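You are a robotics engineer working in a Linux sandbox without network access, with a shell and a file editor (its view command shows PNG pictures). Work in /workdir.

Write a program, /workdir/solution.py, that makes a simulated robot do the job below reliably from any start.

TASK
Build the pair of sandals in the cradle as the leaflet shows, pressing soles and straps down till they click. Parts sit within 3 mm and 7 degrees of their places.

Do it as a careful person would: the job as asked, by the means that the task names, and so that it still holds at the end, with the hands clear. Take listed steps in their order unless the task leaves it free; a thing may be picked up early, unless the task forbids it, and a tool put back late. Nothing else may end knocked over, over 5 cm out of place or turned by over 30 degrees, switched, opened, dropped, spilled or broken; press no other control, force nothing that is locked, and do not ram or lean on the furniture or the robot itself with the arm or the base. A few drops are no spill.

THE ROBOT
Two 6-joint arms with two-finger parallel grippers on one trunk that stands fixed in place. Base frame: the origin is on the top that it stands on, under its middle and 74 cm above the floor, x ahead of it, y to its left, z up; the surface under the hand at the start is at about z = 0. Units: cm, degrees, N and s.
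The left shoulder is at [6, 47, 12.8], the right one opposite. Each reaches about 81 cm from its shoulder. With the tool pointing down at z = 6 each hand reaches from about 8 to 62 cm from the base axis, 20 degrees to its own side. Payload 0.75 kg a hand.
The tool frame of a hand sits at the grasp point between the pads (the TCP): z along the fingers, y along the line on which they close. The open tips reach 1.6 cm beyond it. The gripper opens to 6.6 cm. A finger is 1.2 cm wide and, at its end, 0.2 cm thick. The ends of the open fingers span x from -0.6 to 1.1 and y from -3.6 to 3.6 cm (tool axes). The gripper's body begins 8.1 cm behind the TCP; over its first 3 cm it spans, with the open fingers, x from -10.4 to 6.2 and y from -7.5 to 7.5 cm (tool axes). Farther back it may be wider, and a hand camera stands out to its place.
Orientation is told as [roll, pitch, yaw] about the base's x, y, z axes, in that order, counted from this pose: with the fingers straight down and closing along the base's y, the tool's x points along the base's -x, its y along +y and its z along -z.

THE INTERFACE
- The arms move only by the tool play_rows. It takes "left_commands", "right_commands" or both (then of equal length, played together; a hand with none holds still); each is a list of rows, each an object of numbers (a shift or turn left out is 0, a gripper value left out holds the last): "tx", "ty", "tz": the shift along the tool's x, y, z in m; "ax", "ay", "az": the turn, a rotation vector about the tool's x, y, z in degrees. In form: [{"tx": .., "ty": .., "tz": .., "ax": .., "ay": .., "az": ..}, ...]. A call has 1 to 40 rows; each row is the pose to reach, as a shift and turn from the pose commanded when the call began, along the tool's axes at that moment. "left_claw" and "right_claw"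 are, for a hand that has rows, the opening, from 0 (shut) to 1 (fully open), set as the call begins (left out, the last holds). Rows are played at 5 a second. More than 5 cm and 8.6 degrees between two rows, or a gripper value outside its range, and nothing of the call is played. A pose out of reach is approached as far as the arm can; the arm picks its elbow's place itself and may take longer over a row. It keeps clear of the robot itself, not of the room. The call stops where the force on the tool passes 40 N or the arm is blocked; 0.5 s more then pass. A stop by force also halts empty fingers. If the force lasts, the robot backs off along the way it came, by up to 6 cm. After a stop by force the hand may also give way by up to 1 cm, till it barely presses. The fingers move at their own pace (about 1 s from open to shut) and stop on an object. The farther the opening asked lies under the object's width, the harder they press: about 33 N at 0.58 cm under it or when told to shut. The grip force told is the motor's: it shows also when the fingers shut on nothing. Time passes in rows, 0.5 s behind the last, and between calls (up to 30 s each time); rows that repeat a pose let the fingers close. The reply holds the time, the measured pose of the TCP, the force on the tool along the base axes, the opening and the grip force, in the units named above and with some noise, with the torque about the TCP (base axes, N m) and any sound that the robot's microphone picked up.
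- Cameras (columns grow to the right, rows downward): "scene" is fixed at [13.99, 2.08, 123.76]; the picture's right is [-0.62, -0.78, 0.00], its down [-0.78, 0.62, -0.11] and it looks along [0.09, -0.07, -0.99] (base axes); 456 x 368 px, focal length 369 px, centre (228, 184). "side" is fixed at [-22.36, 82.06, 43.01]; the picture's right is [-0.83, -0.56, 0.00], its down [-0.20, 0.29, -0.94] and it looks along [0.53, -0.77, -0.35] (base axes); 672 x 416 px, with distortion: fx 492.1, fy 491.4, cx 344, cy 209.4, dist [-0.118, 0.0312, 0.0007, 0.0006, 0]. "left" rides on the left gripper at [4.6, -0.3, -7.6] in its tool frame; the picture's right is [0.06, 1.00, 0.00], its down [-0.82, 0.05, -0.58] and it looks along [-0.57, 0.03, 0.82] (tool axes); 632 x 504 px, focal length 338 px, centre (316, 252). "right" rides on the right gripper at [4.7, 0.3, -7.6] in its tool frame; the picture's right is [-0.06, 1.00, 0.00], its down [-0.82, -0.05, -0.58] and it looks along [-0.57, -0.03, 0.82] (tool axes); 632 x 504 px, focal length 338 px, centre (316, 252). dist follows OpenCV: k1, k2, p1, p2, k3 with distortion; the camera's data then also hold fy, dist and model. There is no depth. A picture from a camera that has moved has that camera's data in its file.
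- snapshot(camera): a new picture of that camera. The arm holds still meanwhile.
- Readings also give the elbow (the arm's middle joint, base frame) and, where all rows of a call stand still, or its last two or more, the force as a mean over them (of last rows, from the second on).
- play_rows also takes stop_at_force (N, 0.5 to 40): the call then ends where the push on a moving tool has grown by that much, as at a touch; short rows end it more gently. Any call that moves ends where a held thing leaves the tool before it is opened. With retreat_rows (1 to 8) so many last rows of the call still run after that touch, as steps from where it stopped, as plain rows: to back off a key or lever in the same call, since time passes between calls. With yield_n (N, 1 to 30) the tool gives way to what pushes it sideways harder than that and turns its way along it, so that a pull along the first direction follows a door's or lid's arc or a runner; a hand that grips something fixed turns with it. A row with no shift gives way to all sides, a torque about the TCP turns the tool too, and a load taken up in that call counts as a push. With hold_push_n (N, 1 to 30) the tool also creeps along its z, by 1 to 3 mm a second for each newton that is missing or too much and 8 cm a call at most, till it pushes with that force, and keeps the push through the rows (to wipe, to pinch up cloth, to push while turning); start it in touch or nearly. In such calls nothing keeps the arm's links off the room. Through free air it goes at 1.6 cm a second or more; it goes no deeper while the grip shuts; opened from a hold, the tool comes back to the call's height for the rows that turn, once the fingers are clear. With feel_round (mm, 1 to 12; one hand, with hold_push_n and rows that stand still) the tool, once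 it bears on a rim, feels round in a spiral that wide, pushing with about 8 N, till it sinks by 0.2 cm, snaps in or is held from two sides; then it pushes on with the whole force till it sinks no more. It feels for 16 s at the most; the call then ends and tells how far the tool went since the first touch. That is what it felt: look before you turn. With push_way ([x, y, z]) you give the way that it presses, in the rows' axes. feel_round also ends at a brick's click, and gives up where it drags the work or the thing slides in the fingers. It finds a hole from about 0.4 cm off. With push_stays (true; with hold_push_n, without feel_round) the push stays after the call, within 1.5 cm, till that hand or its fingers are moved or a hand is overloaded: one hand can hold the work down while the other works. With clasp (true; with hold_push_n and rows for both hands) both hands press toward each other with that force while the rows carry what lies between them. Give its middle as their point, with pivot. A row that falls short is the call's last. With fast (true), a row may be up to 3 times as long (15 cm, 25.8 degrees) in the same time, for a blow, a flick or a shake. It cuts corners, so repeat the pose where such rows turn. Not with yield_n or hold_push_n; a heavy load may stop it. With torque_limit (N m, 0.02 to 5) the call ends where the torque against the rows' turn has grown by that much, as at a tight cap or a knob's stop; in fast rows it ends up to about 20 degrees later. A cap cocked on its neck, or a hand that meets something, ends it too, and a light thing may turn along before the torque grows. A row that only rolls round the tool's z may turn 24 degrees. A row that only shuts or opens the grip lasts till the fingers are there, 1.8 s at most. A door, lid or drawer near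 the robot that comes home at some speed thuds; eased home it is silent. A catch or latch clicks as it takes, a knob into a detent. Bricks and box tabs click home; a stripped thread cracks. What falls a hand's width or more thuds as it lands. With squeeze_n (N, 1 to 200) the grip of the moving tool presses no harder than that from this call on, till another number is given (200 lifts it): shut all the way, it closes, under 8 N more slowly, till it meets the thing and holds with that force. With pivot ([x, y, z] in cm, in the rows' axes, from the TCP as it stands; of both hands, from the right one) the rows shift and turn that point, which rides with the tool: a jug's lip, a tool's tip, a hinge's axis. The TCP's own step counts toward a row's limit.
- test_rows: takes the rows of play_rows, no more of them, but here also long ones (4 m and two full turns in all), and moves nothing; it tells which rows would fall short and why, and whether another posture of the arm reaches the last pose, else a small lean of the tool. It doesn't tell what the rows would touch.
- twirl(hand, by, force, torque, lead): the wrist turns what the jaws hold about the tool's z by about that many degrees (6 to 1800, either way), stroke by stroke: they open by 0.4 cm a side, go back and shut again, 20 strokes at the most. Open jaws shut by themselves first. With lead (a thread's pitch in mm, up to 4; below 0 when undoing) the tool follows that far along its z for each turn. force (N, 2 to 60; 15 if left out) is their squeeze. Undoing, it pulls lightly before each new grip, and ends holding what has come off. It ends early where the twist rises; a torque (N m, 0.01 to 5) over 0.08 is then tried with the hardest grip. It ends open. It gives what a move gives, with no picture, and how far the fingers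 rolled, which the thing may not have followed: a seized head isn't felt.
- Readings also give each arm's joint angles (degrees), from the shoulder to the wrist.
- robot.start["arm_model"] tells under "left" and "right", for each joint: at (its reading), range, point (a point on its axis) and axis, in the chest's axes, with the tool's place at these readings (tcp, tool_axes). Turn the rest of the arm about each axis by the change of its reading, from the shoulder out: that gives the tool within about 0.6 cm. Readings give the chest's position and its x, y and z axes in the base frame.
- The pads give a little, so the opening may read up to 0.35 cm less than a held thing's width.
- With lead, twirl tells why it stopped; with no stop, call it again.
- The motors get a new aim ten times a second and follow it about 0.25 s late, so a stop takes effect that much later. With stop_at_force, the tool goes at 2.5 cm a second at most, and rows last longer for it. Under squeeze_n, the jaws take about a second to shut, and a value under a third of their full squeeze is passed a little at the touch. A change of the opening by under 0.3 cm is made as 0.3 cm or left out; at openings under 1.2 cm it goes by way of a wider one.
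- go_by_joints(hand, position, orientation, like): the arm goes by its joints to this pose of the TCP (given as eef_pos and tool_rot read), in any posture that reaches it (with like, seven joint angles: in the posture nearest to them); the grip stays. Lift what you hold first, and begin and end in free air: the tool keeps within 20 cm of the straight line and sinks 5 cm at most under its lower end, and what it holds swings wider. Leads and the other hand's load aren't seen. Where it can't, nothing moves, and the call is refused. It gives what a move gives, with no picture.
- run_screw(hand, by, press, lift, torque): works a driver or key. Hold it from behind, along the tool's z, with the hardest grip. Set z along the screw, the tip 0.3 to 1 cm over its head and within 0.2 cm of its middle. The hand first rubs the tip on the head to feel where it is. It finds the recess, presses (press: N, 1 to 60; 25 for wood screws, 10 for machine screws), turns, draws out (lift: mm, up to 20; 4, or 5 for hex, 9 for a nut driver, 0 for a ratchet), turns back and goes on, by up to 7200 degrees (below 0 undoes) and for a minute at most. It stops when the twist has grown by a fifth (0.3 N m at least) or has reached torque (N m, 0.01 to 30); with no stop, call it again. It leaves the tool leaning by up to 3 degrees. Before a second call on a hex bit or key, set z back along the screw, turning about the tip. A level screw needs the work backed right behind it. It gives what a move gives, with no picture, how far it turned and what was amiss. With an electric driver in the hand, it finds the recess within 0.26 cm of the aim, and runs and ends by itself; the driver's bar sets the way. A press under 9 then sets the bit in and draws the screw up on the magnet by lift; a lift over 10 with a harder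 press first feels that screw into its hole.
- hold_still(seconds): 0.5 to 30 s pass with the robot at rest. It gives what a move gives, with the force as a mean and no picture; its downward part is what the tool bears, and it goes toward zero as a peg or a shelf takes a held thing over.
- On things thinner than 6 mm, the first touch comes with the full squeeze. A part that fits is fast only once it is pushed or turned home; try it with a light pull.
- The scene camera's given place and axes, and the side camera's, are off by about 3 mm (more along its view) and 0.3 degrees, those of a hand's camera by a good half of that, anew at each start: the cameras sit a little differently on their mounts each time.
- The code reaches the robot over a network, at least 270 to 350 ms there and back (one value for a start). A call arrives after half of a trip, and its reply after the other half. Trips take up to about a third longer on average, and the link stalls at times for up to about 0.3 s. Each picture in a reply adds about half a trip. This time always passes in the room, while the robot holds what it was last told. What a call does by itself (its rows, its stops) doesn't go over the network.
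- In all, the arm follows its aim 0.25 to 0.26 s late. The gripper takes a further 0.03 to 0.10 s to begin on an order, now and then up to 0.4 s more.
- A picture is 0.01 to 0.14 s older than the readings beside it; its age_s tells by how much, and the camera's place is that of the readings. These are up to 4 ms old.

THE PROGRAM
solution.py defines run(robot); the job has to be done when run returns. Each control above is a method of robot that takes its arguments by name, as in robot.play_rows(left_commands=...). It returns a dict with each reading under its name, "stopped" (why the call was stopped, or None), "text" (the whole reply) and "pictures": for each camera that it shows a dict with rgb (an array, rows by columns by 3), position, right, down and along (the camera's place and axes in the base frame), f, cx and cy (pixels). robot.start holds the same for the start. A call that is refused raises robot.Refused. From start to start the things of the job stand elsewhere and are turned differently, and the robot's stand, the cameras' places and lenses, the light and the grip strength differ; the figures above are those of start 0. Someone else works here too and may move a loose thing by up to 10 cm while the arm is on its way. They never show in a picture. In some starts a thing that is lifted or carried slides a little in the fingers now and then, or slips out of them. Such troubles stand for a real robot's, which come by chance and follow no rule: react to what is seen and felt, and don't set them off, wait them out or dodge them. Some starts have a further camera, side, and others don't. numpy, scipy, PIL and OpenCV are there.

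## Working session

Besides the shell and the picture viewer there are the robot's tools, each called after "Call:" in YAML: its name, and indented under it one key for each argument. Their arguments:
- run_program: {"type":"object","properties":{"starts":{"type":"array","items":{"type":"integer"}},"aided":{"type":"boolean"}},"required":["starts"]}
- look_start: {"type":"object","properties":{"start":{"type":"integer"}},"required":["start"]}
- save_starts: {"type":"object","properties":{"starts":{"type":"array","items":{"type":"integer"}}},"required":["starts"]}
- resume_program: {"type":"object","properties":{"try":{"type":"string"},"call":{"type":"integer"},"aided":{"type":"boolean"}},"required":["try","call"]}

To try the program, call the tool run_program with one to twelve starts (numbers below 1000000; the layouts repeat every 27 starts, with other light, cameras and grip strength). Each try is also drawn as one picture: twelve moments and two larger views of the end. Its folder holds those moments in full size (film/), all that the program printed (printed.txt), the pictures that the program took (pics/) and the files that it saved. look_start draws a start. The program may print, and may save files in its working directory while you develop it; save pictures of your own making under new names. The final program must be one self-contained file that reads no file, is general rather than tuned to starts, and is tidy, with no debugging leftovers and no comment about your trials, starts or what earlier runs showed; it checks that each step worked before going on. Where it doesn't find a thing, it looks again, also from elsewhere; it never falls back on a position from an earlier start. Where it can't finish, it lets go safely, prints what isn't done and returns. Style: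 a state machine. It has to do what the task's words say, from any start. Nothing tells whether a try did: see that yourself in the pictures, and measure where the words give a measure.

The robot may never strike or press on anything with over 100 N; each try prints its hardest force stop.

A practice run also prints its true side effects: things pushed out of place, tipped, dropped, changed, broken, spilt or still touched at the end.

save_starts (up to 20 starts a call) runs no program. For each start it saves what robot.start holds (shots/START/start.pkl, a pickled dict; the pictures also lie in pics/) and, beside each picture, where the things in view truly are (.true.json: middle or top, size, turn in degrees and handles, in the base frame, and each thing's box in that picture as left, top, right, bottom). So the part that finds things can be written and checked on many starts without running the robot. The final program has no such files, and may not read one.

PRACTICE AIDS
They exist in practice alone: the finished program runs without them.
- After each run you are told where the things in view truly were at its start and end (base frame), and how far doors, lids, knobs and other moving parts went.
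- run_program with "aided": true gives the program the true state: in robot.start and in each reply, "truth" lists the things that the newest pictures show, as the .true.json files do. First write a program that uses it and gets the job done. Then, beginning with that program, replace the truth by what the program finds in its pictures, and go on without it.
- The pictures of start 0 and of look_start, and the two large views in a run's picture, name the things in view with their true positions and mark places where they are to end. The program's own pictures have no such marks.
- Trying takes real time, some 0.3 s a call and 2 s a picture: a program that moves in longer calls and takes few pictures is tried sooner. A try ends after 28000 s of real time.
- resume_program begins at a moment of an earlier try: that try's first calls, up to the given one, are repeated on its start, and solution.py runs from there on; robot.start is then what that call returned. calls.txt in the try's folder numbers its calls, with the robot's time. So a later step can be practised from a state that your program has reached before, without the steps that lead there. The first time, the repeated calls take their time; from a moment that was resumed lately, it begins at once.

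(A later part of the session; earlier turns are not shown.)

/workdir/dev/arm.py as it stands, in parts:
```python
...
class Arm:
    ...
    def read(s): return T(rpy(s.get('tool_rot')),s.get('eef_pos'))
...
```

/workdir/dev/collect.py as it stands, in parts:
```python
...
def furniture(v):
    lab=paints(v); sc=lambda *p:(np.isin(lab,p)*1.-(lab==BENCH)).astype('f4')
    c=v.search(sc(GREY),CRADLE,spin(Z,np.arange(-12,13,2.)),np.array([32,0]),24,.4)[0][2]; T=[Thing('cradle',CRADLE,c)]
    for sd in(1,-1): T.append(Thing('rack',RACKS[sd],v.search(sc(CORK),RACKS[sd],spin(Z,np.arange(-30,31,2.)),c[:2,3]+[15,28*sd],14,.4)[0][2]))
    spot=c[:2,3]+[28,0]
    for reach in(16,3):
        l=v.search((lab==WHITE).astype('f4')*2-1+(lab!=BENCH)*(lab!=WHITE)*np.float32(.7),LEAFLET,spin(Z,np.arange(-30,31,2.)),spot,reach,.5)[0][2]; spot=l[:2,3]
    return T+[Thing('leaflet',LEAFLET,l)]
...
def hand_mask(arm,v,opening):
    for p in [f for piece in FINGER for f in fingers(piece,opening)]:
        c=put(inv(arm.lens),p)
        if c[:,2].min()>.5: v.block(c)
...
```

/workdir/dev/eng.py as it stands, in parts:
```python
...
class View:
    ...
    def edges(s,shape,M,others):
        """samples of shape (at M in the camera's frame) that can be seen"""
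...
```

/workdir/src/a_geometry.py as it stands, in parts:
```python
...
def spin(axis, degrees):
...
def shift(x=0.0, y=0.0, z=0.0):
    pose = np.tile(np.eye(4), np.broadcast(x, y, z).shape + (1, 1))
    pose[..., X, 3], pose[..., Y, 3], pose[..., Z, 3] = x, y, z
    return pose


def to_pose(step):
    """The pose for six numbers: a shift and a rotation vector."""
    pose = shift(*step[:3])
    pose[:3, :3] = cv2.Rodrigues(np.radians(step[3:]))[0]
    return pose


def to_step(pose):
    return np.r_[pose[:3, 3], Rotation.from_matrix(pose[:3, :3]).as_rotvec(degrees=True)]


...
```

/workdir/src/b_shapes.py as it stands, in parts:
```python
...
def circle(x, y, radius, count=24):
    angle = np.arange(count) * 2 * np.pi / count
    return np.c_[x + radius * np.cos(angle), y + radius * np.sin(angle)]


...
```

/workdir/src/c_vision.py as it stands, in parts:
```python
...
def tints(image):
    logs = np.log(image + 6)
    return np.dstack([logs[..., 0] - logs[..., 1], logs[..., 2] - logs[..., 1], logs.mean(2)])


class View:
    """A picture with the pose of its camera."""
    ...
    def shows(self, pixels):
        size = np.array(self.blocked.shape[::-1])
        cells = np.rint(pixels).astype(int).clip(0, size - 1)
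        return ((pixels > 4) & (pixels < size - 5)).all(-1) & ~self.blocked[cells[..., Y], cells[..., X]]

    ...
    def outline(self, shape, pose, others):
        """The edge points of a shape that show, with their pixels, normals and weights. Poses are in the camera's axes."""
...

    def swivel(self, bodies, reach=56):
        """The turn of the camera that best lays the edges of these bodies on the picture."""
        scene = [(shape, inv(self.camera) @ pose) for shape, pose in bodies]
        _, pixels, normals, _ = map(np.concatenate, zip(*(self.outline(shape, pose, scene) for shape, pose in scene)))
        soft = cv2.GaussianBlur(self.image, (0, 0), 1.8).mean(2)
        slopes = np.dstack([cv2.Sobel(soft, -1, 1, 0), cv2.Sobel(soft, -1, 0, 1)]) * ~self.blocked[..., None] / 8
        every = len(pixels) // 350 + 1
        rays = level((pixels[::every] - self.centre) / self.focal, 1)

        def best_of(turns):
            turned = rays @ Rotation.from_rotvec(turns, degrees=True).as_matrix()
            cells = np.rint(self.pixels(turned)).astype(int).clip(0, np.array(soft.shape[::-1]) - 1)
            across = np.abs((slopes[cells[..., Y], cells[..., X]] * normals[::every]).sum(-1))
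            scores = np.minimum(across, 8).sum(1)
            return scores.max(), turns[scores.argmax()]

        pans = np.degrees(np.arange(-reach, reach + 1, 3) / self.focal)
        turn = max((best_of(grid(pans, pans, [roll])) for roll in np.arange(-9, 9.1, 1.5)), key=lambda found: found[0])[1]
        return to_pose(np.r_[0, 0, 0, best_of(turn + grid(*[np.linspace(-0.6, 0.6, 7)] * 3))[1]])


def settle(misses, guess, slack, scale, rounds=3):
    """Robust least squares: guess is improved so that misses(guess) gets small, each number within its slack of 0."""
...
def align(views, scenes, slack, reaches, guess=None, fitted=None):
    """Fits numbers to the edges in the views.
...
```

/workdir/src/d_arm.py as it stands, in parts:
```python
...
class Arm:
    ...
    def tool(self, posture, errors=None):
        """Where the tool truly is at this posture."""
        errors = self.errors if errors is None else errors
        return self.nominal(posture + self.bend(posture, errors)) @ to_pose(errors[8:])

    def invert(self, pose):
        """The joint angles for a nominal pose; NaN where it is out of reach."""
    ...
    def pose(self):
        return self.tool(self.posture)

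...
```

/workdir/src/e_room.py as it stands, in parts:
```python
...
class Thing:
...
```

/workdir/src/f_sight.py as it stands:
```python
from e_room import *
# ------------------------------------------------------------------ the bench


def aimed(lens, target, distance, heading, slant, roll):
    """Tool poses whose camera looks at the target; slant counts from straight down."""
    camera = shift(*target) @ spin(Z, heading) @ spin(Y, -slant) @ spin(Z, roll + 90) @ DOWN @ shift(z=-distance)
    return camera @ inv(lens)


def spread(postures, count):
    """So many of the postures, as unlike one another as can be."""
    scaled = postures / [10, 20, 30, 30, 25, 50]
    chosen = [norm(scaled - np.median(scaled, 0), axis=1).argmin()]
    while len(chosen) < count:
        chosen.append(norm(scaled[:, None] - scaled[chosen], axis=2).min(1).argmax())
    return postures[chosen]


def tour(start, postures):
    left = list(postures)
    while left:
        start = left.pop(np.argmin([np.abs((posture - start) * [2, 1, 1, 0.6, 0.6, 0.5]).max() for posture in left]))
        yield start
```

View /workdir/pics/a.png

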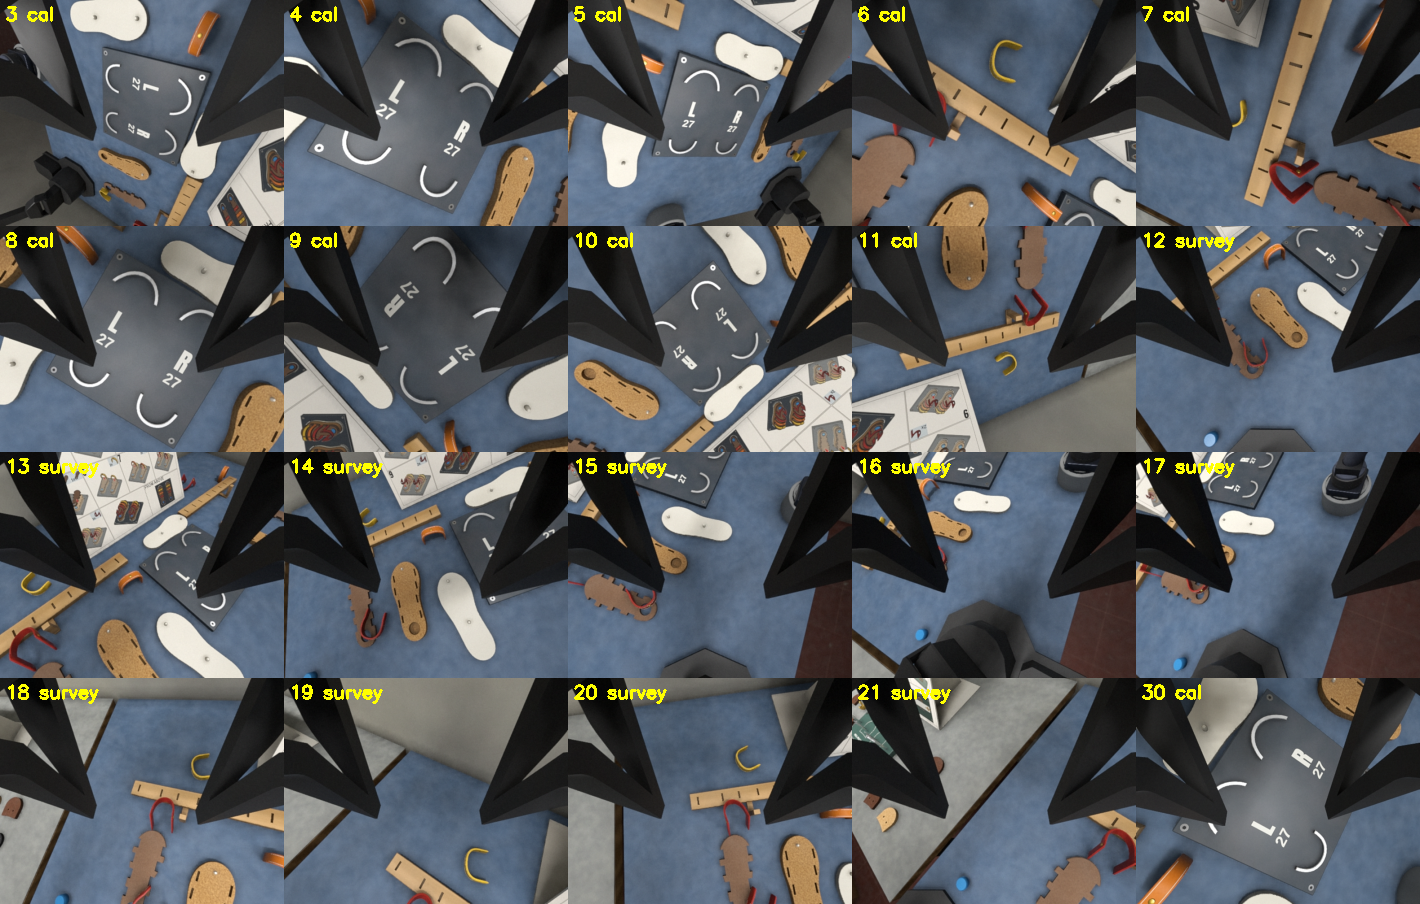

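Call:
run_program:
  starts: [1,5,8,12,14,15,16,23]
  aided: true

```text
start 1: the program ran to its end; ended at 196 s after 96 calls; force stops 0; side effects: none; picture: runs/018_start1/film.png
truly, at the start (base frame, cm): left outsole middle [28.9, 14.8, 0.8], turned -5.0 degrees; heel cushion middle [50.4, 35.3, 0.8], turned -11.0 degrees; right outsole middle [29.1, -20.4, 0.8], turned -2.0 degrees; left cork midsole middle [25.6, 24.6, 0.9], turned 3.0 degrees; left footbed middle [26.3, 36.8, 0.4], turned -4.0 degrees; heel strap middle [53.5, 27.5, 0.9], turned -123.0 degrees; ankle strap middle [60.2, 34.9, 0.8], turned 133.0 degrees; middle strap middle [45.5, 5.0, 0.8], turned 48.0 degrees; toe strap middle [29.5, 50.6, 0.8], turned 64.0 degrees; right cork midsole middle [30.7, -30.7, 0.9], turned 0.0 degrees; right footbed middle [24.6, -41.3, 0.4], turned -12.0 degrees; heel strap middle [45.0, -59.2, 0.9], turned 161.0 degrees; ankle strap middle [25.7, -39.5, 1.6], turned 77.0 degrees; middle strap middle [59.3, -37.7, 0.8], turned -137.0 degrees; toe strap middle [23.9, -52.4, 0.8], turned 8.0 degrees; sandal leaflet middle [62.4, -0.2, 13.3], turned -90.0 degrees
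truly, at the end (base frame, cm): left outsole middle [28.9, 14.8, 0.8], turned -5.0 degrees; heel cushion middle [50.4, 35.3, 0.8], turned -11.0 degrees; right outsole middle [29.1, -20.4, 0.8], turned -2.0 degrees; heel cushion middle [46.7, -52.1, 0.8], turned -86.0 degrees; left cork midsole middle [25.6, 24.6, 0.9], turned 3.0 degrees; left footbed middle [26.3, 36.8, 0.4], turned -4.0 degrees; heel strap middle [53.5, 27.5, 0.9], turned -123.0 degrees; ankle strap middle [60.2, 34.9, 0.8], turned 133.0 degrees; middle strap middle [45.5, 5.0, 0.8], turned 48.0 degrees; toe strap middle [29.5, 50.6, 0.8], turned 64.0 degrees; right cork midsole middle [30.7, -30.7, 0.9], turned 0.0 degrees; right footbed middle [24.6, -41.3, 0.4], turned -12.0 degrees; heel strap middle [45.0, -59.2, 0.9], turned 161.0 degrees; ankle strap middle [25.7, -39.5, 1.6], turned 77.0 degrees; middle strap middle [59.3, -37.7, 0.8], turned -137.0 degrees; toe strap middle [23.9, -52.4, 0.8], turned 8.0 degrees
left 10 [  0   6  82 124  96  52  28   3   1]
right 10 [  0  11 100 144  87  39   4   4]

start 5: the program ran to its end; ended at 169 s after 90 calls; force stops 0; side effects: none; picture: runs/018_start5/film.png
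truly, at the start (base frame, cm): left outsole middle [24.1, 13.3, 0.8], turned 19.0 degrees; heel cushion middle [57.2, 21.0, 0.8], turned -31.0 degrees; right outsole middle [27.7, -27.5, 0.8], turned -25.0 degrees; heel cushion middle [59.5, -38.6, 0.8], turned -60.0 degrees; left cork midsole middle [29.7, 25.0, 0.9], turned -2.0 degrees; left footbed middle [27.1, 38.7, 0.4], turned -28.0 degrees; heel strap middle [59.7, 48.2, 0.9], turned -112.0 degrees; ankle strap middle [31.6, 44.2, 0.8], turned 39.0 degrees; middle strap middle [46.8, -8.6, 0.8], turned -143.0 degrees; toe strap middle [60.4, 30.0, 0.8], turned 153.0 degrees; right cork midsole middle [30.2, -55.0, 0.9], turned 90.0 degrees; right footbed middle [31.4, -39.6, 0.4], turned 1.0 degrees; heel strap middle [46.1, -31.8, 1.6], turned 159.0 degrees; ankle strap middle [46.9, 2.3, 0.8], turned 59.0 degrees; middle strap middle [44.3, -53.7, 0.8], turned 63.0 degrees; toe strap middle [23.3, -41.1, 1.2], turned -116.0 degrees
truly, at the end (base frame, cm): left outsole middle [24.1, 13.3, 0.8], turned 19.0 degrees; heel cushion middle [57.2, 21.0, 0.8], turned -31.0 degrees; right outsole middle [27.7, -27.5, 0.8], turned -25.0 degrees; heel cushion middle [59.5, -38.6, 0.8], turned -60.0 degrees; left cork midsole middle [29.7, 25.0, 0.9], turned -2.0 degrees; left footbed middle [27.1, 38.7, 0.4], turned -28.0 degrees; heel strap middle [59.7, 48.2, 0.9], turned -112.0 degrees; ankle strap middle [31.6, 44.2, 0.8], turned 39.0 degrees; middle strap middle [46.8, -8.6, 0.8], turned -143.0 degrees; toe strap middle [60.4, 30.0, 0.8], turned 153.0 degrees; right cork midsole middle [30.2, -55.0, 0.9], turned 90.0 degrees; right footbed middle [31.4, -39.6, 0.4], turned 1.0 degrees; heel strap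 middle [46.1, -31.8, 1.6], turned 159.0 degrees; ankle strap middle [46.9, 2.3, 0.8], turned 59.0 degrees; middle strap middle [44.3, -53.7, 0.8], turned 63.0 degrees; toe strap middle [23.3, -41.1, 1.2], turned -116.0 degrees
left 10 [  2  13  81 174  90  43   4]
right 10 [  1  13 136 129  75  43   8   3]

start 8: the program ran to its end; ended at 186 s after 91 calls; force stops 0; side effects: none; picture: runs/018_start8/film.png
truly, at the start (base frame, cm): left outsole middle [26.8, 20.4, 0.8], turned -4.0 degrees; heel cushion middle [12.1, 3.4, 0.8], turned -65.0 degrees; right outsole middle [16.8, -15.6, 0.8], turned 2.0 degrees; heel cushion middle [47.1, -43.3, 0.8], turned 20.0 degrees; left cork midsole middle [28.8, 30.5, 0.9], turned 2.0 degrees; left footbed middle [25.7, 39.6, 0.4], turned 0.0 degrees; heel strap middle [34.5, 43.7, 0.9], turned -125.0 degrees; ankle strap middle [24.1, 49.9, 0.8], turned 158.0 degrees; middle strap middle [8.4, 22.4, 0.8], turned 70.0 degrees; toe strap middle [42.1, 47.0, 2.0], turned 69.0 degrees; right cork midsole middle [24.5, -25.4, 0.9], turned -1.0 degrees; right footbed middle [25.7, -35.6, 0.4], turned 0.0 degrees; heel strap middle [20.9, -52.6, 0.9], turned -50.0 degrees; ankle strap middle [34.9, -34.0, 1.3], turned 27.0 degrees; middle strap middle [25.8, -34.1, 1.5], turned 47.0 degrees; toe strap middle [24.7, -42.3, 0.8], turned -20.0 degrees
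truly, at the end (base frame, cm): left outsole middle [26.8, 20.4, 0.8], turned -4.0 degrees; heel cushion middle [12.1, 3.4, 0.8], turned -65.0 degrees; right outsole middle [16.8, -15.6, 0.8], turned 2.0 degrees; heel cushion middle [47.1, -43.3, 0.8], turned 20.0 degrees; left cork midsole middle [28.8, 30.5, 0.9], turned 2.0 degrees; left footbed middle [25.7, 39.6, 0.4], turned 0.0 degrees; heel strap middle [34.5, 43.7, 0.9], turned -125.0 degrees; ankle strap middle [24.1, 49.9, 0.8], turned 158.0 degrees; middle strap middle [8.4, 22.4, 0.8], turned 70.0 degrees; toe strap middle [42.1, 47.0, 2.0], turned 69.0 degrees; right cork midsole middle [24.5, -25.4, 0.9], turned -1.0 degrees; right footbed middle [25.7, -35.6, 0.4], turned 0.0 degrees; heel strap middle [20.9, -52.6, 0.9], turned -50.0 degrees; ankle strap middle [34.9, -34.0, 1.3], turned 27.0 degrees; middle strap middle [25.8, -34.1, 1.5], turned 47.0 degrees; toe strap middle [24.7, -42.3, 0.8], turned -20.0 degrees
left 9 [  8  12  69 140  84  28   6   1]
right 9 [  6  23  93 123  74  46  14   1]

start 12: the program ran to its end; ended at 176 s after 92 calls; force stops 0; side effects: none; picture: runs/018_start12/film.png
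truly, at the start (base frame, cm): left outsole middle [28.1, 8.1, 0.8], turned 0.0 degrees; heel cushion middle [59.3, 18.3, 0.8], turned -163.0 degrees; right outsole middle [31.2, -26.0, 0.8], turned 5.0 degrees; heel cushion middle [42.4, -33.9, 0.8], turned 29.0 degrees; left cork midsole middle [32.5, 19.6, 0.9], turned 11.0 degrees; left footbed middle [33.1, 30.8, 0.4], turned 5.0 degrees; heel strap middle [47.2, 2.8, 1.0], turned -6.0 degrees; ankle strap middle [16.5, -6.6, 0.8], turned -162.0 degrees; middle strap middle [41.4, 33.6, 1.1], turned 24.0 degrees; toe strap middle [47.0, 26.7, 2.0], turned 91.0 degrees; right cork midsole middle [30.7, -35.7, 0.9], turned 0.0 degrees; right footbed middle [26.2, -47.5, 0.4], turned -22.0 degrees; heel strap middle [37.8, -58.2, 0.9], turned -37.0 degrees; ankle strap middle [51.5, -12.3, 0.8], turned 134.0 degrees; middle strap middle [41.6, -47.4, 0.8], turned -64.0 degrees; toe strap middle [55.9, -45.7, 0.8], turned -19.0 degrees
truly, at the end (base frame, cm): left outsole middle [28.1, 8.1, 0.8], turned 0.0 degrees; heel cushion middle [59.3, 18.3, 0.8], turned -163.0 degrees; right outsole middle [31.2, -26.0, 0.8], turned 5.0 degrees; heel cushion middle [42.4, -33.9, 0.8], turned 29.0 degrees; left cork midsole middle [32.5, 19.6, 0.9], turned 11.0 degrees; left footbed middle [33.1, 30.8, 0.4], turned 5.0 degrees; heel strap middle [47.2, 2.8, 1.0], turned -6.0 degrees; ankle strap middle [16.5, -6.6, 0.8], turned -162.0 degrees; middle strap middle [41.4, 33.6, 1.1], turned 24.0 degrees; toe strap middle [47.0, 26.7, 2.0], turned 91.0 degrees; right cork midsole middle [30.7, -35.7, 0.9], turned 0.0 degrees; right footbed middle [26.2, -47.5, 0.4], turned -22.0 degrees; heel strap middle [37.8, -58.2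, 0.9], turned -37.0 degrees; ankle strap middle [51.5, -12.3, 0.8], turned 134.0 degrees; middle strap middle [41.6, -47.4, 0.8], turned -64.0 degrees; toe strap middle [55.9, -45.7, 0.8], turned -19.0 degrees
left 11 [  0  12  61 160  95  49  21   7]
right 10 [  1  24  96 123  85  53  18  11]

start 14: the program ran to its end; ended at 186 s after 95 calls; force stops 0; side effects: none; picture: runs/018_start14/film.png
truly, at the start (base frame, cm): left outsole middle [28.7, 14.5, 0.8], turned 7.0 degrees; heel cushion middle [56.7, 36.1, 0.8], turned -41.0 degrees; right outsole middle [23.4, -20.5, 0.8], turned -7.0 degrees; heel cushion middle [25.5, -57.1, 0.8], turned -48.0 degrees; left cork midsole middle [33.0, 24.7, 0.9], turned 6.0 degrees; left footbed middle [30.7, 34.6, 0.4], turned 0.0 degrees; heel strap middle [38.1, 45.0, 0.9], turned -130.0 degrees; ankle strap middle [46.9, 3.3, 0.8], turned 125.0 degrees; middle strap middle [15.0, 33.2, 0.8], turned -72.0 degrees; toe strap middle [25.1, 48.9, 0.8], turned -53.0 degrees; right cork midsole middle [29.8, -30.1, 0.9], turned -1.0 degrees; right footbed middle [25.9, -45.1, 0.4], turned 5.0 degrees; heel strap middle [31.7, -42.4, 1.2], turned -110.0 degrees; ankle strap middle [39.9, -19.7, 0.8], turned -163.0 degrees; middle strap middle [41.7, -50.6, 0.8], turned -70.0 degrees; toe strap middle [60.9, -45.9, 0.8], turned 59.0 degrees
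truly, at the end (base frame, cm): left outsole middle [28.7, 14.5, 0.8], turned 7.0 degrees; heel cushion middle [56.7, 36.1, 0.8], turned -41.0 degrees; right outsole middle [23.4, -20.5, 0.8], turned -7.0 degrees; heel cushion middle [25.5, -57.1, 0.8], turned -48.0 degrees; left cork midsole middle [33.0, 24.7, 0.9], turned 6.0 degrees; left footbed middle [30.7, 34.6, 0.4], turned 0.0 degrees; heel strap middle [38.1, 45.0, 0.9], turned -130.0 degrees; ankle strap middle [46.9, 3.3, 0.8], turned 125.0 degrees; middle strap middle [15.0, 33.2, 0.8], turned -72.0 degrees; toe strap middle [25.1, 48.9, 0.8], turned -53.0 degrees; right cork midsole middle [29.8, -30.1, 0.9], turned -1.0 degrees; right footbed middle [25.9, -45.1, 0.4], turned 5.0 degrees; heel strap middle [31.7, -42.4, 1.2], turned -110.0 degrees; ankle strap middle [39.9, -19.7, 0.8], turned -163.0 degrees; middle strap middle [41.7, -50.6, 0.8], turned -70.0 degrees; toe strap middle [60.9, -45.9, 0.8], turned 59.0 degrees
left 11 [  0   8  57 146  91  65  23   2]
right 10 [  0  14 143 129  74  24  10   1]

start 15: the program ran to its end; ended at 183 s after 92 calls; force stops 0; side effects: none; picture: runs/018_start15/film.png
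truly, at the start (base frame, cm): left outsole middle [30.7, 14.7, 0.8], turned 0.0 degrees; heel cushion middle [62.3, 18.8, 0.8], turned -146.0 degrees; right outsole middle [28.9, -20.8, 0.8], turned 3.0 degrees; heel cushion middle [59.7, -40.1, 0.8], turned -123.0 degrees; left cork midsole middle [24.1, 23.8, 0.9], turned 177.0 degrees; left footbed middle [25.6, 38.3, 0.4], turned 2.0 degrees; heel strap middle [33.4, 45.3, 0.9], turned 96.0 degrees; ankle strap middle [59.6, 42.3, 0.8], turned 60.0 degrees; middle strap middle [43.0, 16.4, 0.8], turned -1.0 degrees; toe strap middle [49.3, 46.7, 0.8], turned -42.0 degrees; right cork midsole middle [30.2, -31.1, 0.9], turned -5.0 degrees; right footbed middle [27.0, -42.0, 0.4], turned 0.0 degrees; heel strap middle [26.3, -54.0, 0.9], turned 61.0 degrees; ankle strap middle [21.8, -12.9, 2.9], turned 32.0 degrees; middle strap middle [52.5, -41.0, 0.8], turned 65.0 degrees; toe strap middle [35.4, -45.9, 1.2], turned -52.0 degrees
truly, at the end (base frame, cm): left outsole middle [30.7, 14.7, 0.8], turned 0.0 degrees; heel cushion middle [62.3, 18.8, 0.8], turned -146.0 degrees; right outsole middle [28.9, -20.8, 0.8], turned 3.0 degrees; heel cushion middle [59.7, -40.1, 0.8], turned -123.0 degrees; left cork midsole middle [24.1, 23.8, 0.9], turned 177.0 degrees; left footbed middle [25.6, 38.3, 0.4], turned 2.0 degrees; heel strap middle [33.4, 45.3, 0.9], turned 96.0 degrees; ankle strap middle [59.6, 42.3, 0.8], turned 60.0 degrees; middle strap middle [43.0, 16.4, 0.8], turned -1.0 degrees; toe strap middle [49.3, 46.7, 0.8], turned -42.0 degrees; right cork midsole middle [30.2, -31.1, 0.9], turned -5.0 degrees; right footbed middle [27.0, -42.0, 0.4], turned 0.0 degrees; heel strap middle [26.3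, -54.0, 0.9], turned 61.0 degrees; ankle strap middle [21.8, -12.9, 2.9], turned 32.0 degrees; middle strap middle [52.5, -41.0, 0.8], turned 65.0 degrees; toe strap middle [35.4, -45.9, 1.2], turned -52.0 degrees
left 9 [  0  21 139 140  65  35   7]
right 10 [  4  16  75 146 110  22]

start 16: the program crashed; ended at 167 s after 88 calls; force stops 0; side effects: none; picture: runs/018_start16/film.png
truly, at the start (base frame, cm): left outsole middle [58.5, 34.9, 0.8], turned 109.0 degrees; heel cushion middle [18.8, 47.6, 0.8], turned 71.0 degrees; right outsole middle [23.4, -21.0, 0.8], turned -4.0 degrees; heel cushion middle [34.8, -49.5, 0.8], turned -130.0 degrees; left cork midsole middle [12.7, 22.0, 0.9], turned 166.0 degrees; left footbed middle [33.4, 29.5, 0.4], turned -6.0 degrees; heel strap middle [45.1, 10.9, 1.6], turned 140.0 degrees; ankle strap middle [36.1, 28.9, 1.5], turned 177.0 degrees; middle strap middle [28.9, 16.1, 0.8], turned -88.0 degrees; toe strap middle [29.5, 42.2, 0.8], turned 14.0 degrees; right cork midsole middle [31.8, -30.9, 0.9], turned 5.0 degrees; right footbed middle [29.2, -40.2, 0.4], turned -1.0 degrees; heel strap middle [27.5, -43.2, 1.1], turned -7.0 degrees; ankle strap middle [63.8, -32.9, 0.8], turned -28.0 degrees; middle strap middle [52.4, -35.2, 0.8], turned -97.0 degrees; toe strap middle [42.4, -52.0, 0.8], turned 166.0 degrees
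truly, at the end (base frame, cm): left outsole middle [58.5, 34.9, 0.8], turned 109.0 degrees; heel cushion middle [18.8, 47.6, 0.8], turned 71.0 degrees; right outsole middle [23.4, -21.0, 0.8], turned -4.0 degrees; heel cushion middle [34.8, -49.5, 0.8], turned -130.0 degrees; left cork midsole middle [12.7, 22.0, 0.9], turned 166.0 degrees; left footbed middle [33.4, 29.5, 0.4], turned -6.0 degrees; heel strap middle [45.1, 10.9, 1.6], turned 140.0 degrees; ankle strap middle [36.1, 28.9, 1.5], turned 177.0 degrees; middle strap middle [28.9, 16.1, 0.8], turned -88.0 degrees; toe strap middle [29.5, 42.2, 0.8], turned 14.0 degrees; right cork midsole middle [31.8, -30.9, 0.9], turned 5.0 degrees; right footbed middle [29.2, -40.2, 0.4], turned -1.0 degrees; heel strap middle [27.5, -43.2, 1.1], turned -7.0 degrees; ankle strap middle [63.8, -32.9, 0.8], turned -28.0 degrees; middle strap middle [52.4, -35.2, 0.8], turned -97.0 degrees; toe strap middle [42.4, -52.0, 0.8], turned 166.0 degrees
left 10 [  9   6  72 121  96  40  44   2   1]
right 10 [  2  10 105 144  79  32  12   1]
Traceback (most recent call last):
  File "/workdir/dev/collect.py", line 57, in run
    a.follow(obs.route(a.posture,PARK,6.6))
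             ~~~~~~~~~^^^^^^^^^^^^^^^^^^^^
  File "/workdir/src/e_room.py", line 92, in route
    raise Trouble(f"the {self.arm.hand} arm finds no free way")
a_geometry.Trouble: the right arm finds no free way

start 23: the program crashed; ended at 186 s after 95 calls; force stops 0; side effects: none; picture: runs/018_start23/film.png
truly, at the start (base frame, cm): left outsole middle [27.8, 14.6, 0.8], turned 9.0 degrees; heel cushion middle [63.1, 29.0, 0.8], turned 38.0 degrees; right outsole middle [28.2, -21.0, 0.8], turned -7.0 degrees; heel cushion middle [39.7, -30.2, 0.8], turned 143.0 degrees; left cork midsole middle [30.7, 24.6, 0.9], turned 0.0 degrees; left footbed middle [27.0, 38.7, 0.4], turned -14.0 degrees; heel strap middle [56.8, 41.9, 0.9], turned -160.0 degrees; ankle strap middle [30.6, 40.8, 1.2], turned 108.0 degrees; middle strap middle [21.1, 37.6, 1.2], turned -154.0 degrees; toe strap middle [52.8, 32.1, 0.8], turned 25.0 degrees; right cork midsole middle [16.2, -30.9, 0.9], turned 1.0 degrees; right footbed middle [25.0, -44.2, 0.4], turned 15.0 degrees; heel strap middle [37.6, -42.6, 0.9], turned -15.0 degrees; ankle strap middle [58.3, -40.3, 0.8], turned 22.0 degrees; middle strap middle [57.6, -26.1, 0.8], turned 43.0 degrees; toe strap middle [22.6, -43.7, 1.4], turned 146.0 degrees
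truly, at the end (base frame, cm): left outsole middle [27.8, 14.6, 0.8], turned 9.0 degrees; heel cushion middle [63.1, 29.0, 0.8], turned 38.0 degrees; right outsole middle [28.2, -21.0, 0.8], turned -7.0 degrees; heel cushion middle [39.7, -30.2, 0.8], turned 143.0 degrees; left cork midsole middle [30.7, 24.6, 0.9], turned 0.0 degrees; left footbed middle [27.0, 38.7, 0.4], turned -14.0 degrees; heel strap middle [56.8, 41.9, 0.9], turned -160.0 degrees; ankle strap middle [30.6, 40.8, 1.2], turned 108.0 degrees; middle strap middle [21.1, 37.6, 1.2], turned -154.0 degrees; toe strap middle [52.8, 32.1, 0.8], turned 25.0 degrees; right cork midsole middle [16.2, -30.9, 0.9], turned 1.0 degrees; right footbed middle [25.0, -44.2, 0.4], turned 15.0 degrees; heel strap middle [37.6, -42.6, 0.9], turned -15.0 degrees; ankle strap middle [58.3, -40.3, 0.8], turned 22.0 degrees; middle strap middle [57.6, -26.1, 0.8], turned 43.0 degrees; toe strap middle [22.6, -43.7, 1.4], turned 146.0 degrees
left 10 [  1   5  86 123 101  41  28   3]
right 10 [  0  18 142 164  58  23   8]
Traceback (most recent call last):
  File "/workdir/dev/collect.py", line 57, in run
    a.follow(obs.route(a.posture,PARK,6.6))
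             ~~~~~~~~~^^^^^^^^^^^^^^^^^^^^
  File "/workdir/src/e_room.py", line 92, in route
    raise Trouble(f"the {self.arm.hand} arm finds no free way")
a_geometry.Trouble: the right arm finds no free way
```

```bash
cd /workdir; cat > dev/data.py <<'E'
import sys,pickle,time,glob; sys.path[:0]=['/workdir/src','/workdir/dev']
from collect import *
np.set_printoptions(precision=2,suppress=True,linewidth=220)
RUNS={3:'017_start3',**{s:f'018_start{s}' for s in(1,5,8,12,14,15,16,23)}}
def load(s):
    L=pickle.load(open(f'/workdir/runs/{RUNS[s]}/log.pkl','rb')); arms={}; views=[]; truth={}
    for e in L:
        for t in e.get('truth') or []: truth[t['name'],tuple(t['centre'])]=t
        if e['tag']=='start': a=arms[e['cam']]=Arm(None,e['cam']); a.told,a.lens=e['told'],e['lens']
        elif e['tag']=='scene': scene=View(e['pic'])
        else:
            v=View(e['pic']); a=v.arm=arms[e['cam']]; v.posture=a.invert(v.camera@inv(a.told)); v.camera=a.tool(v.posture)@a.lens; v.tag=e['tag']; hand_mask(a,v,6.6); views.append(v)
    return arms,scene,views,list(truth.values())
def overlay(v,bodies,scale=1):
    im=np.ascontiguousarray(v.image[...,::-1].clip(0,255).astype('u1')); im=cv2.resize(im,None,fx=scale,fy=scale); sc=[(s,inv(v.camera)@p) for s,p in bodies]
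    for s,p in sc:
        for q in v.outline(s,p,sc)[1]: cv2.circle(im,tuple(np.rint((q+.5)*scale-.5).astype(int).tolist()),1 if scale>=1 else 0,(0,255,0),-1)
    return im[::-1,::-1]
def show(ims,cols,out='a'):
    ims=list(ims)
    while len(ims)%cols: ims.append(ims[0]*0)
    cv2.imwrite(f'/workdir/pics/{out}.png',np.vstack([np.hstack(ims[k:k+cols]) for k in range(0,len(ims),cols)]))
E
cat > /tmp/t.py <<'E'
import sys; sys.path.insert(0,'/workdir/dev')
from data import *
arms,scene,views,truth=load(int(sys.argv[1])); T=furniture(scene); B=[(t.shape,t.pose) for t in T[:3]]; ims=[]
for v in views:
    if v.tag!='cal': continue
    t0=time.time(); turn=v.swivel(B); t1=time.time(); c=v.camera@turn
    x,n=align([v],lambda x:[[(s,inv(c@to_pose(x))@p) for s,p in B]],[2,2,2,4,4,4],(14,10,7,4,2))
    print(v.arm.hand,to_step(turn)[3:],to_step(turn@to_pose(x)),n[0],round(n[0,1]/n[0,0],2),round(t1-t0,2),round(time.time()-t1,2))
    v.camera=c@to_pose(x); ims.append(overlay(v,B,.45))
show(ims,5)
E
python3 /tmp/t.py 3
```

```text
left [1.49 0.48 2.1 ] [-0.62 -0.7  -1.45  0.17  2.48  0.47] [799 530] 0.66 0.49 0.05
left [-0.85 -0.03 -1.1 ] [-0.62  1.52 -0.72  1.8   1.97 -1.39] [263 240] 0.91 0.34 0.03
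left [-1.36  1.19  1.7 ] [ 0.01  1.3  -1.45  1.72  1.46 -0.46] [490 394] 0.8 0.29 0.04
left [-0.34 -0.96 -1.9 ] [ 0.03  0.62 -0.44  0.65 -0.15 -2.18] [573 350] 0.61 0.38 0.04
left [ 0.88  1.89 -5.6 ] [ 1.51  0.14 -0.25  1.43 -2.17 -4.56] [248 224] 0.9 0.3 0.03
left [-2.88  2.71 -1.5 ] [-0.    1.61 -0.72  0.75  1.92 -0.63] [263 241] 0.92 0.32 0.03
left [ 2.82  0.68 -3.9 ] [ 0.44 -1.5  -0.16 -0.33 -0.31 -3.49] [419 376] 0.9 0.29 0.04
left [ 0.17 -2.26 -2.4 ] [-1.19  0.39  0.2   0.62 -0.2  -2.69] [426 292] 0.69 0.27 0.03
left [ 1.39 -1.46 -6.6 ] [-0.48 -1.12  0.58 -0.81 -0.88 -6.02] [462 417] 0.9 0.32 0.03
right [-0.85  2.   -2.6 ] [ 0.76 -0.78  0.09 -1.86  0.94 -1.78] [618 463] 0.75 0.47 0.04
right [-2.68  1.69  0.  ] [ 0.08  0.34  0.07 -2.    1.42  0.28] [358 350] 0.98 0.24 0.03
right [-2.37 -0.03 -1.9 ] [ 0.52  0.69  0.   -1.1  -0.61 -1.3 ] [429 376] 0.88 0.28 0.04
right [-2.37  1.89 -2.4 ] [ 0.57  0.54  0.19 -1.19  0.45 -2.19] [269 241] 0.9 0.34 0.03
right [ 0.77 -3.08  1.1 ] [-1.43  0.3  -0.31  1.29  0.82  0.05] [246 231] 0.94 0.29 0.03
right [ 0.37 -2.88 -1.5 ] [-0.85 -0.02 -0.57  1.04 -0.62 -0.8 ] [390 374] 0.96 0.27 0.03
right [ 2.51  1.69 -1.1 ] [-0.1  -0.99 -0.37  1.24  1.91 -1.64] [484 421] 0.87 0.28 0.04
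right [ 2.71  1.19 -0.4 ] [-0.48 -0.82 -0.2   1.25  1.96 -0.02] [470 443] 0.94 0.34 0.04
right [-1.56  3.53 -0.9 ] [ 0.81  0.04 -0.27 -1.5   1.53 -0.61] [433 411] 0.95 0.28 0.04
```

View /workdir/pics/a.png

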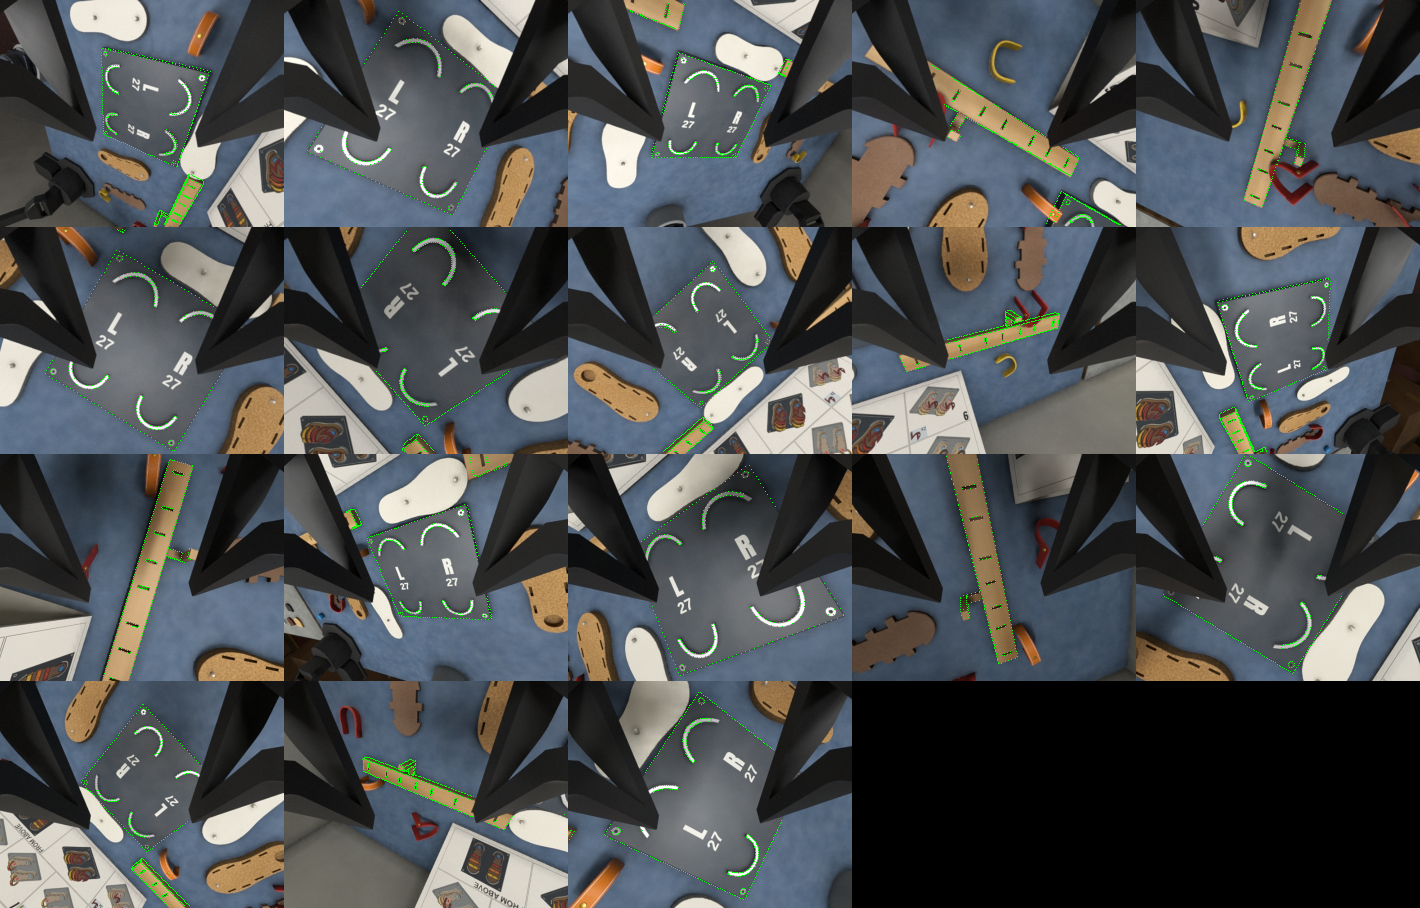

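```bash
cd /workdir; cat >> src/f_sight.py <<'E'


def flat(x, y, yaw):
    return shift(x, y) @ spin(Z, yaw)


def calibrate(arms, views, fixtures):
    """Fits the errors of the arms and the places of the fixtures to views of these. Returns each view's share of fitting edges."""
    starts = [thing.pose for thing in fixtures]
    slack = np.r_[np.tile([2] * 6 + [0.03] * 2 + [0.12] * 3 + [0.3] * 3, 2), np.tile([1, 1, 1.5], len(fixtures))]

    def scenes(numbers):
        poses = [start @ flat(*step) for start, step in zip(starts, numbers[28:].reshape(-1, 3))]
        errors = dict(zip(arms, numbers[:28].reshape(2, 14)))
        backs = [inv(view.arm.tool(view.posture, errors[view.arm]) @ view.arm.lens) for view in views]
        return [[(thing.shape, back @ pose) for thing, pose in zip(fixtures, poses)] for back in backs]

    guess, fits = np.zeros(len(slack)), np.zeros(len(views))
    for _ in range(3):
        marks = []
        for view, scene, fit in zip(views, scenes(guess), fits):
            turn = inv(view.swivel(scene)) if fit < 0.7 else np.eye(4)

            def moved(step):
                return [[(shape, inv(to_pose(step)) @ turn @ pose) for shape, pose in scene]]

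            step, counts = align([view], moved, [2, 2, 2, 4, 4, 4], (14, 10, 7, 4, 2))
            k = np.argmax([len(view.outline(shape, pose, [])[0]) for shape, pose in moved(step)[0]])
            points, pixels, _, _ = view.outline(*moved(step)[0][k], [])
            marks.append((k, points[::20], pixels[::20], 0.1 * (counts[0, 1] / (counts[0, 0] + 1)) ** 4))

        def misses(numbers):
            errors = [view.pixels(put(scene[k][1], points)) - pixels
                      for view, scene, (k, points, pixels, _) in zip(views, scenes(numbers), marks)]
            return np.concatenate(errors).ravel(), np.repeat([m[3] for m in marks], [m[2].size for m in marks])

        for scale in (60, 20, 6):
            guess = settle(misses, guess, slack, scale, 2)
        guess, counts = align(views, scenes, slack, (6, 3, 2), guess)
        fits = counts[:, 1] / (counts[:, 0] + 1)
        if np.percentile(fits, 15) > 0.6:
            break
    for arm, errors in zip(arms, guess[:28].reshape(2, 14)):
        arm.errors = errors
    for thing, step in zip(fixtures, guess[28:].reshape(-1, 3)):
        thing.pose = thing.pose @ flat(*step)
    return fits
E
python3 - <<'E'
p='/workdir/src/c_vision.py'; s=open(p).read()
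s=s.replace('''    def swivel(self, bodies, reach=56):
        """The turn of the camera that best lays the edges of these bodies on the picture."""
        scene = [(shape, inv(self.camera) @ pose) for shape, pose in bodies]
''','''    def swivel(self, scene, reach=56):
        """The turn of the camera that best lays the edges of the scene's shapes on the picture."""
''')
open(p,'w').write(s)
E
cat > /tmp/t.py <<'E'
import sys; sys.path.insert(0,'/workdir/dev')
from data import *
out={}
for s in RUNS:
    arms,scene,views,truth=load(s); T=furniture(scene); t0=time.time(); A=list(arms.values())
    fits=calibrate(A,[v for v in views if v.tag=='cal'],T[:3])
    print(s,fits,round(time.time()-t0,1)); print('  ',A[0].errors); print('  ',A[1].errors)
    print('  ',to_step(T[0].pose)[[0,1,5]],*[to_step(inv(T[0].pose)@t.pose)[[0,1,5]] for t in T[1:]])
    out[s]=([a.errors for a in A],[t.pose for t in T])
pickle.dump(out,open('/workdir/dev/cals.pkl','wb'))
E
python3 /tmp/t.py
```

```text
3 [0.87 0.8  0.83 0.89 0.75 0.94 0.88 0.85 0.84 0.92 0.98 0.93 0.9  0.93 0.96 0.94 0.92 0.94] 9.1
   [ 0.49  0.3  -0.84 -0.7   2.36 -2.36  0.03  0.01 -0.08  0.06 -0.09  0.05 -0.01 -0.05]
   [ 0.75  0.2  -0.2  -1.73 -0.1  -0.96  0.01  0.03  0.08  0.07 -0.17 -0.16  0.03 -0.02]
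   [32.09 -2.94  0.32] [15.05 28.51 -0.01] [ 14.94 -28.54  -0.09] [31.11 -0.03 -0.32]
1 [0.76 0.87 0.85 0.96 0.57 0.94 0.89 0.89 0.84 0.89 0.77 0.82 0.91 0.86 0.93 0.75 0.98 0.44] 8.5
   [ 1.16 -0.41 -0.05 -3.74  0.7  -1.91  0.    0.04  0.21  0.09 -0.14 -0.19 -0.1  -0.04]
   [-0.58  0.01 -0.63  1.24  1.66 -1.37  0.   -0.    0.16 -0.05 -0.21 -0.05 -0.12 -0.03]
   [31.91 -3.14 -0.18] [14.95 28.47  0.08] [ 14.96 -28.51  -0.14] [30.48  3.03  0.18]
5 [0.89 0.89 0.94 0.86 0.88 0.91 0.91 0.86 0.77 0.9  0.81 0.94 0.93 0.96 0.92 0.82 1.   0.9 ] 8.4
   [ 0.19 -0.28 -0.17 -0.68  0.3   0.4  -0.03 -0.    0.12  0.13 -0.1   0.22 -0.19  0.01]
   [ 0.92  0.25 -0.55 -2.7   0.01  0.69 -0.01 -0.03  0.18  0.04 -0.14 -0.06 -0.22  0.02]
   [32.   -3.06  0.04] [15.01 28.48 -0.14] [ 15.03 -28.47   0.04] [30.8  -0.76 -0.04]
8 [0.96 0.88 0.94 0.93 0.97 0.96 0.97 0.97 0.85 0.98 0.97 0.87 0.97 0.92 0.91 0.88 0.94 0.95] 9.5
   [-0.49  0.24  0.24  1.8   0.41 -0.46  0.01  0.11  0.02  0.08 -0.08 -0.09  0.07 -0.01]
   [ 0.73  0.61 -0.35 -1.44 -0.25 -4.88  0.02  0.07  0.14  0.04 -0.12 -0.17 -0.01 -0.11]
   [27.17  2.16  0.15] [14.98 28.53 -0.02] [ 14.98 -28.51   0.02] [29.55  9.37 -0.15]
12 [0.75 0.89 0.92 0.92 0.74 0.88 0.81 0.96 0.89 0.81 0.96 0.91 0.98 0.95 0.94 0.94 0.85 0.89] 9.3
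   [ 1.04 -0.92  0.11 -2.53  1.25  1.92 -0.04  0.01 -0.09 -0.03 -0.11 -0.14  0.18  0.04]
   [ 0.24 -0.02 -0.19 -0.5   0.74  1.35 -0.01  0.05  0.03  0.12 -0.13 -0.1  -0.02  0.03]
   [32.   -7.94  0.08] [14.94 28.48  0.1 ] [ 14.99 -28.48  -0.07] [31.5  -0.51 -0.08]
14 [0.83 0.91 0.96 0.72 0.94 0.72 0.91 0.95 0.95 0.87 0.95 0.92 0.96 0.9  0.95 0.96 0.97 0.95] 9.6
   [-0.94  0.54 -0.86  2.57  1.64 -1.13 -0.    0.04  0.09  0.12 -0.03  0.28 -0.29 -0.03]
   [-0.4  -0.07 -0.17  1.19  0.85 -0.44 -0.01  0.03  0.12  0.04 -0.11 -0.03  0.17 -0.01]
   [31.84 -2.88  0.02] [15.   28.5   0.04] [ 14.96 -28.53   0.01] [31.26 -1.03 -0.02]
15 [0.91 0.9  0.93 0.96 0.9  0.89 0.94 0.92 0.88 0.71 0.84 0.61 0.96 0.83 0.94 0.68 0.92 0.64] 9.6
   [ 1.23 -0.42 -0.03 -2.13  0.17  0.18  0.    0.01  0.03 -0.09 -0.08 -0.09  0.01  0.  ]
   [ 1.33 -0.21  0.26 -3.14 -3.08 -0.19 -0.04  0.04  0.17 -0.09 -0.28  0.05 -0.34 -0.01]
   [32.68 -3.    0.48] [14.95 28.5   0.08] [ 14.98 -28.49  -0.06] [29.28 -4.75 -4.48]
16 [0.81 0.87 0.94 0.95 0.92 0.9  0.86 0.93 0.7  0.94 0.94 0.91 0.95 0.8  0.99 0.85 0.81 0.92] 9.1
   [-0.28 -0.4  -0.12  0.43 -0.38 -1.81 -0.01 -0.02  0.08 -0.05 -0.1  -0.27 -0.23 -0.04]
   [-1.19 -0.13 -0.23  1.94  1.7  -1.02 -0.01  0.01  0.06  0.06 -0.17  0.05  0.17 -0.02]
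   [32.1  -3.   -0.51] [14.82 28.53  0.12] [ 14.92 -28.54  -0.09] [28.88  2.56  2.51]
23 [0.92 0.9  0.97 0.94 0.87 0.95 0.95 0.94 0.91 0.86 0.98 0.87 0.97 0.96 0.99 0.91 0.99 0.95] 9.0
   [-0.77 -0.28  0.23  1.84 -1.17  0.36 -0.03  0.05  0.1   0.15 -0.11  0.12 -0.08  0.01]
   [-0.81  0.12 -0.43  2.16  0.45  1.52  0.    0.06  0.1  -0.01 -0.08  0.11 -0.09  0.03]
   [32.27 -2.86 -0.1 ] [15.   28.47 -0.06] [ 14.98 -28.56  -0.05] [29.73  3.61  2.1 ]
```

```bash
cd /workdir; cat >> dev/data.py <<'E'
def loadcal(s):
    arms,scene,views,truth=load(s); E,P=pickle.load(open('/workdir/dev/cals.pkl','rb'))[s]
    for a,e in zip(arms.values(),E): a.errors=e
    for v in views: v.camera=v.arm.tool(v.posture)@v.arm.lens
    return arms,views,[Thing(n,sh,p) for n,sh,p in zip(('cradle','rack','rack','leaflet'),(CRADLE,RACKS[1],RACKS[-1],LEAFLET),P)],truth
E
cat > /tmp/t.py <<'E'
import sys; sys.path.insert(0,'/workdir/dev')
from data import *
kinds=['toe','middle','ankle','cushion','cork','footbed','outsole','rack']; H={k:0 for k in kinds}; H2={k:0 for k in kinds}
for s in RUNS:
    arms,views,T,truth=loadcal(s); Bs=[]
    for v in views:
        f=tints(v.image); r=f[~v.blocked][::7]; b=r[:,1]-r[:,0]; B=np.median(r[b>np.percentile(b,90)-.15],0); Bs.append(B); f=f-B
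        for k in kinds:
            for c in ([t['centre'] for t in truth if k in t['name'] and (t['centre'][2]<.95)] if k!='rack' else [T[1].pose[:3,3]+[0,0,1.3],T[2].pose[:3,3]+[0,0,1.3]]):
                p=put(inv(v.camera),c)
                if norm(p)>42 or p[2]<5 or not v.shows(v.pixels(p)): continue
                m=np.zeros(v.blocked.shape,'u1'); cv2.circle(m,np.rint(v.pixels(p)).astype(int).tolist(),int((3.3 if k in kinds[:3] else 1.6)*338/p[2]),1,-1); x=f[(m>0)&~v.blocked]
                H[k]=H[k]+np.histogram2d(x[:,1],x[:,0],(270,170),((-1.9,.8),(-.7,1.7)))[0]
                H2[k]=H2[k]+np.histogram2d(x[:,2],x[:,0]-x[:,1],(170,170),((-1.9,1.5),(-1.2,3)))[0]
    Bs=np.array(Bs); print(s,[ (Bs[[v.arm.hand==h for v in views]].mean(0),Bs[[v.arm.hand==h for v in views]].std(0)) for h in arms][0])
ims=[]
for k in kinds:
    im=cv2.applyColorMap((np.log1p(H[k])/np.log1p(H[k].max())*255).astype('u1'),cv2.COLORMAP_INFERNO); im=cv2.resize(im,(340,380))
    for u in np.arange(-.5,1.7,.5): x=int((u+.7)/2.4*340); im[::4,x]=200; cv2.putText(im,f'{u}',(x,375),0,.35,(255,255,255))
    for w in np.arange(-1.5,.8,.5): y=int((w+1.9)/2.7*380); im[y,::4]=200; cv2.putText(im,f'{w}',(0,y),0,.35,(255,255,255))
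    cv2.putText(im,k,(30,14),0,.5,(0,255,0)); ims.append(im)
show(ims,4)
E
python3 /tmp/t.py
```

```text
3 (array([-0.17,  0.18,  4.71], dtype=float32), array([0.  , 0.  , 0.06], dtype=float32))
1 (array([-0.19,  0.14,  4.71], dtype=float32), array([0.  , 0.  , 0.08], dtype=float32))
5 (array([-0.2 ,  0.14,  4.66], dtype=float32), array([0.  , 0.  , 0.08], dtype=float32))
8 (array([-0.15,  0.2 ,  4.69], dtype=float32), array([0.  , 0.  , 0.09], dtype=float32))
12 (array([-0.17,  0.17,  4.66], dtype=float32), array([0.  , 0.  , 0.05], dtype=float32))
14 (array([-0.17,  0.14,  4.8 ], dtype=float32), array([0.  , 0.  , 0.07], dtype=float32))
15 (array([-0.12,  0.15,  4.62], dtype=float32), array([0.  , 0.  , 0.04], dtype=float32))
16 (array([-0.13,  0.13,  4.61], dtype=float32), array([0.  , 0.  , 0.05], dtype=float32))
23 (array([-0.11,  0.13,  4.81], dtype=float32), array([0.  , 0.  , 0.08], dtype=float32))
```

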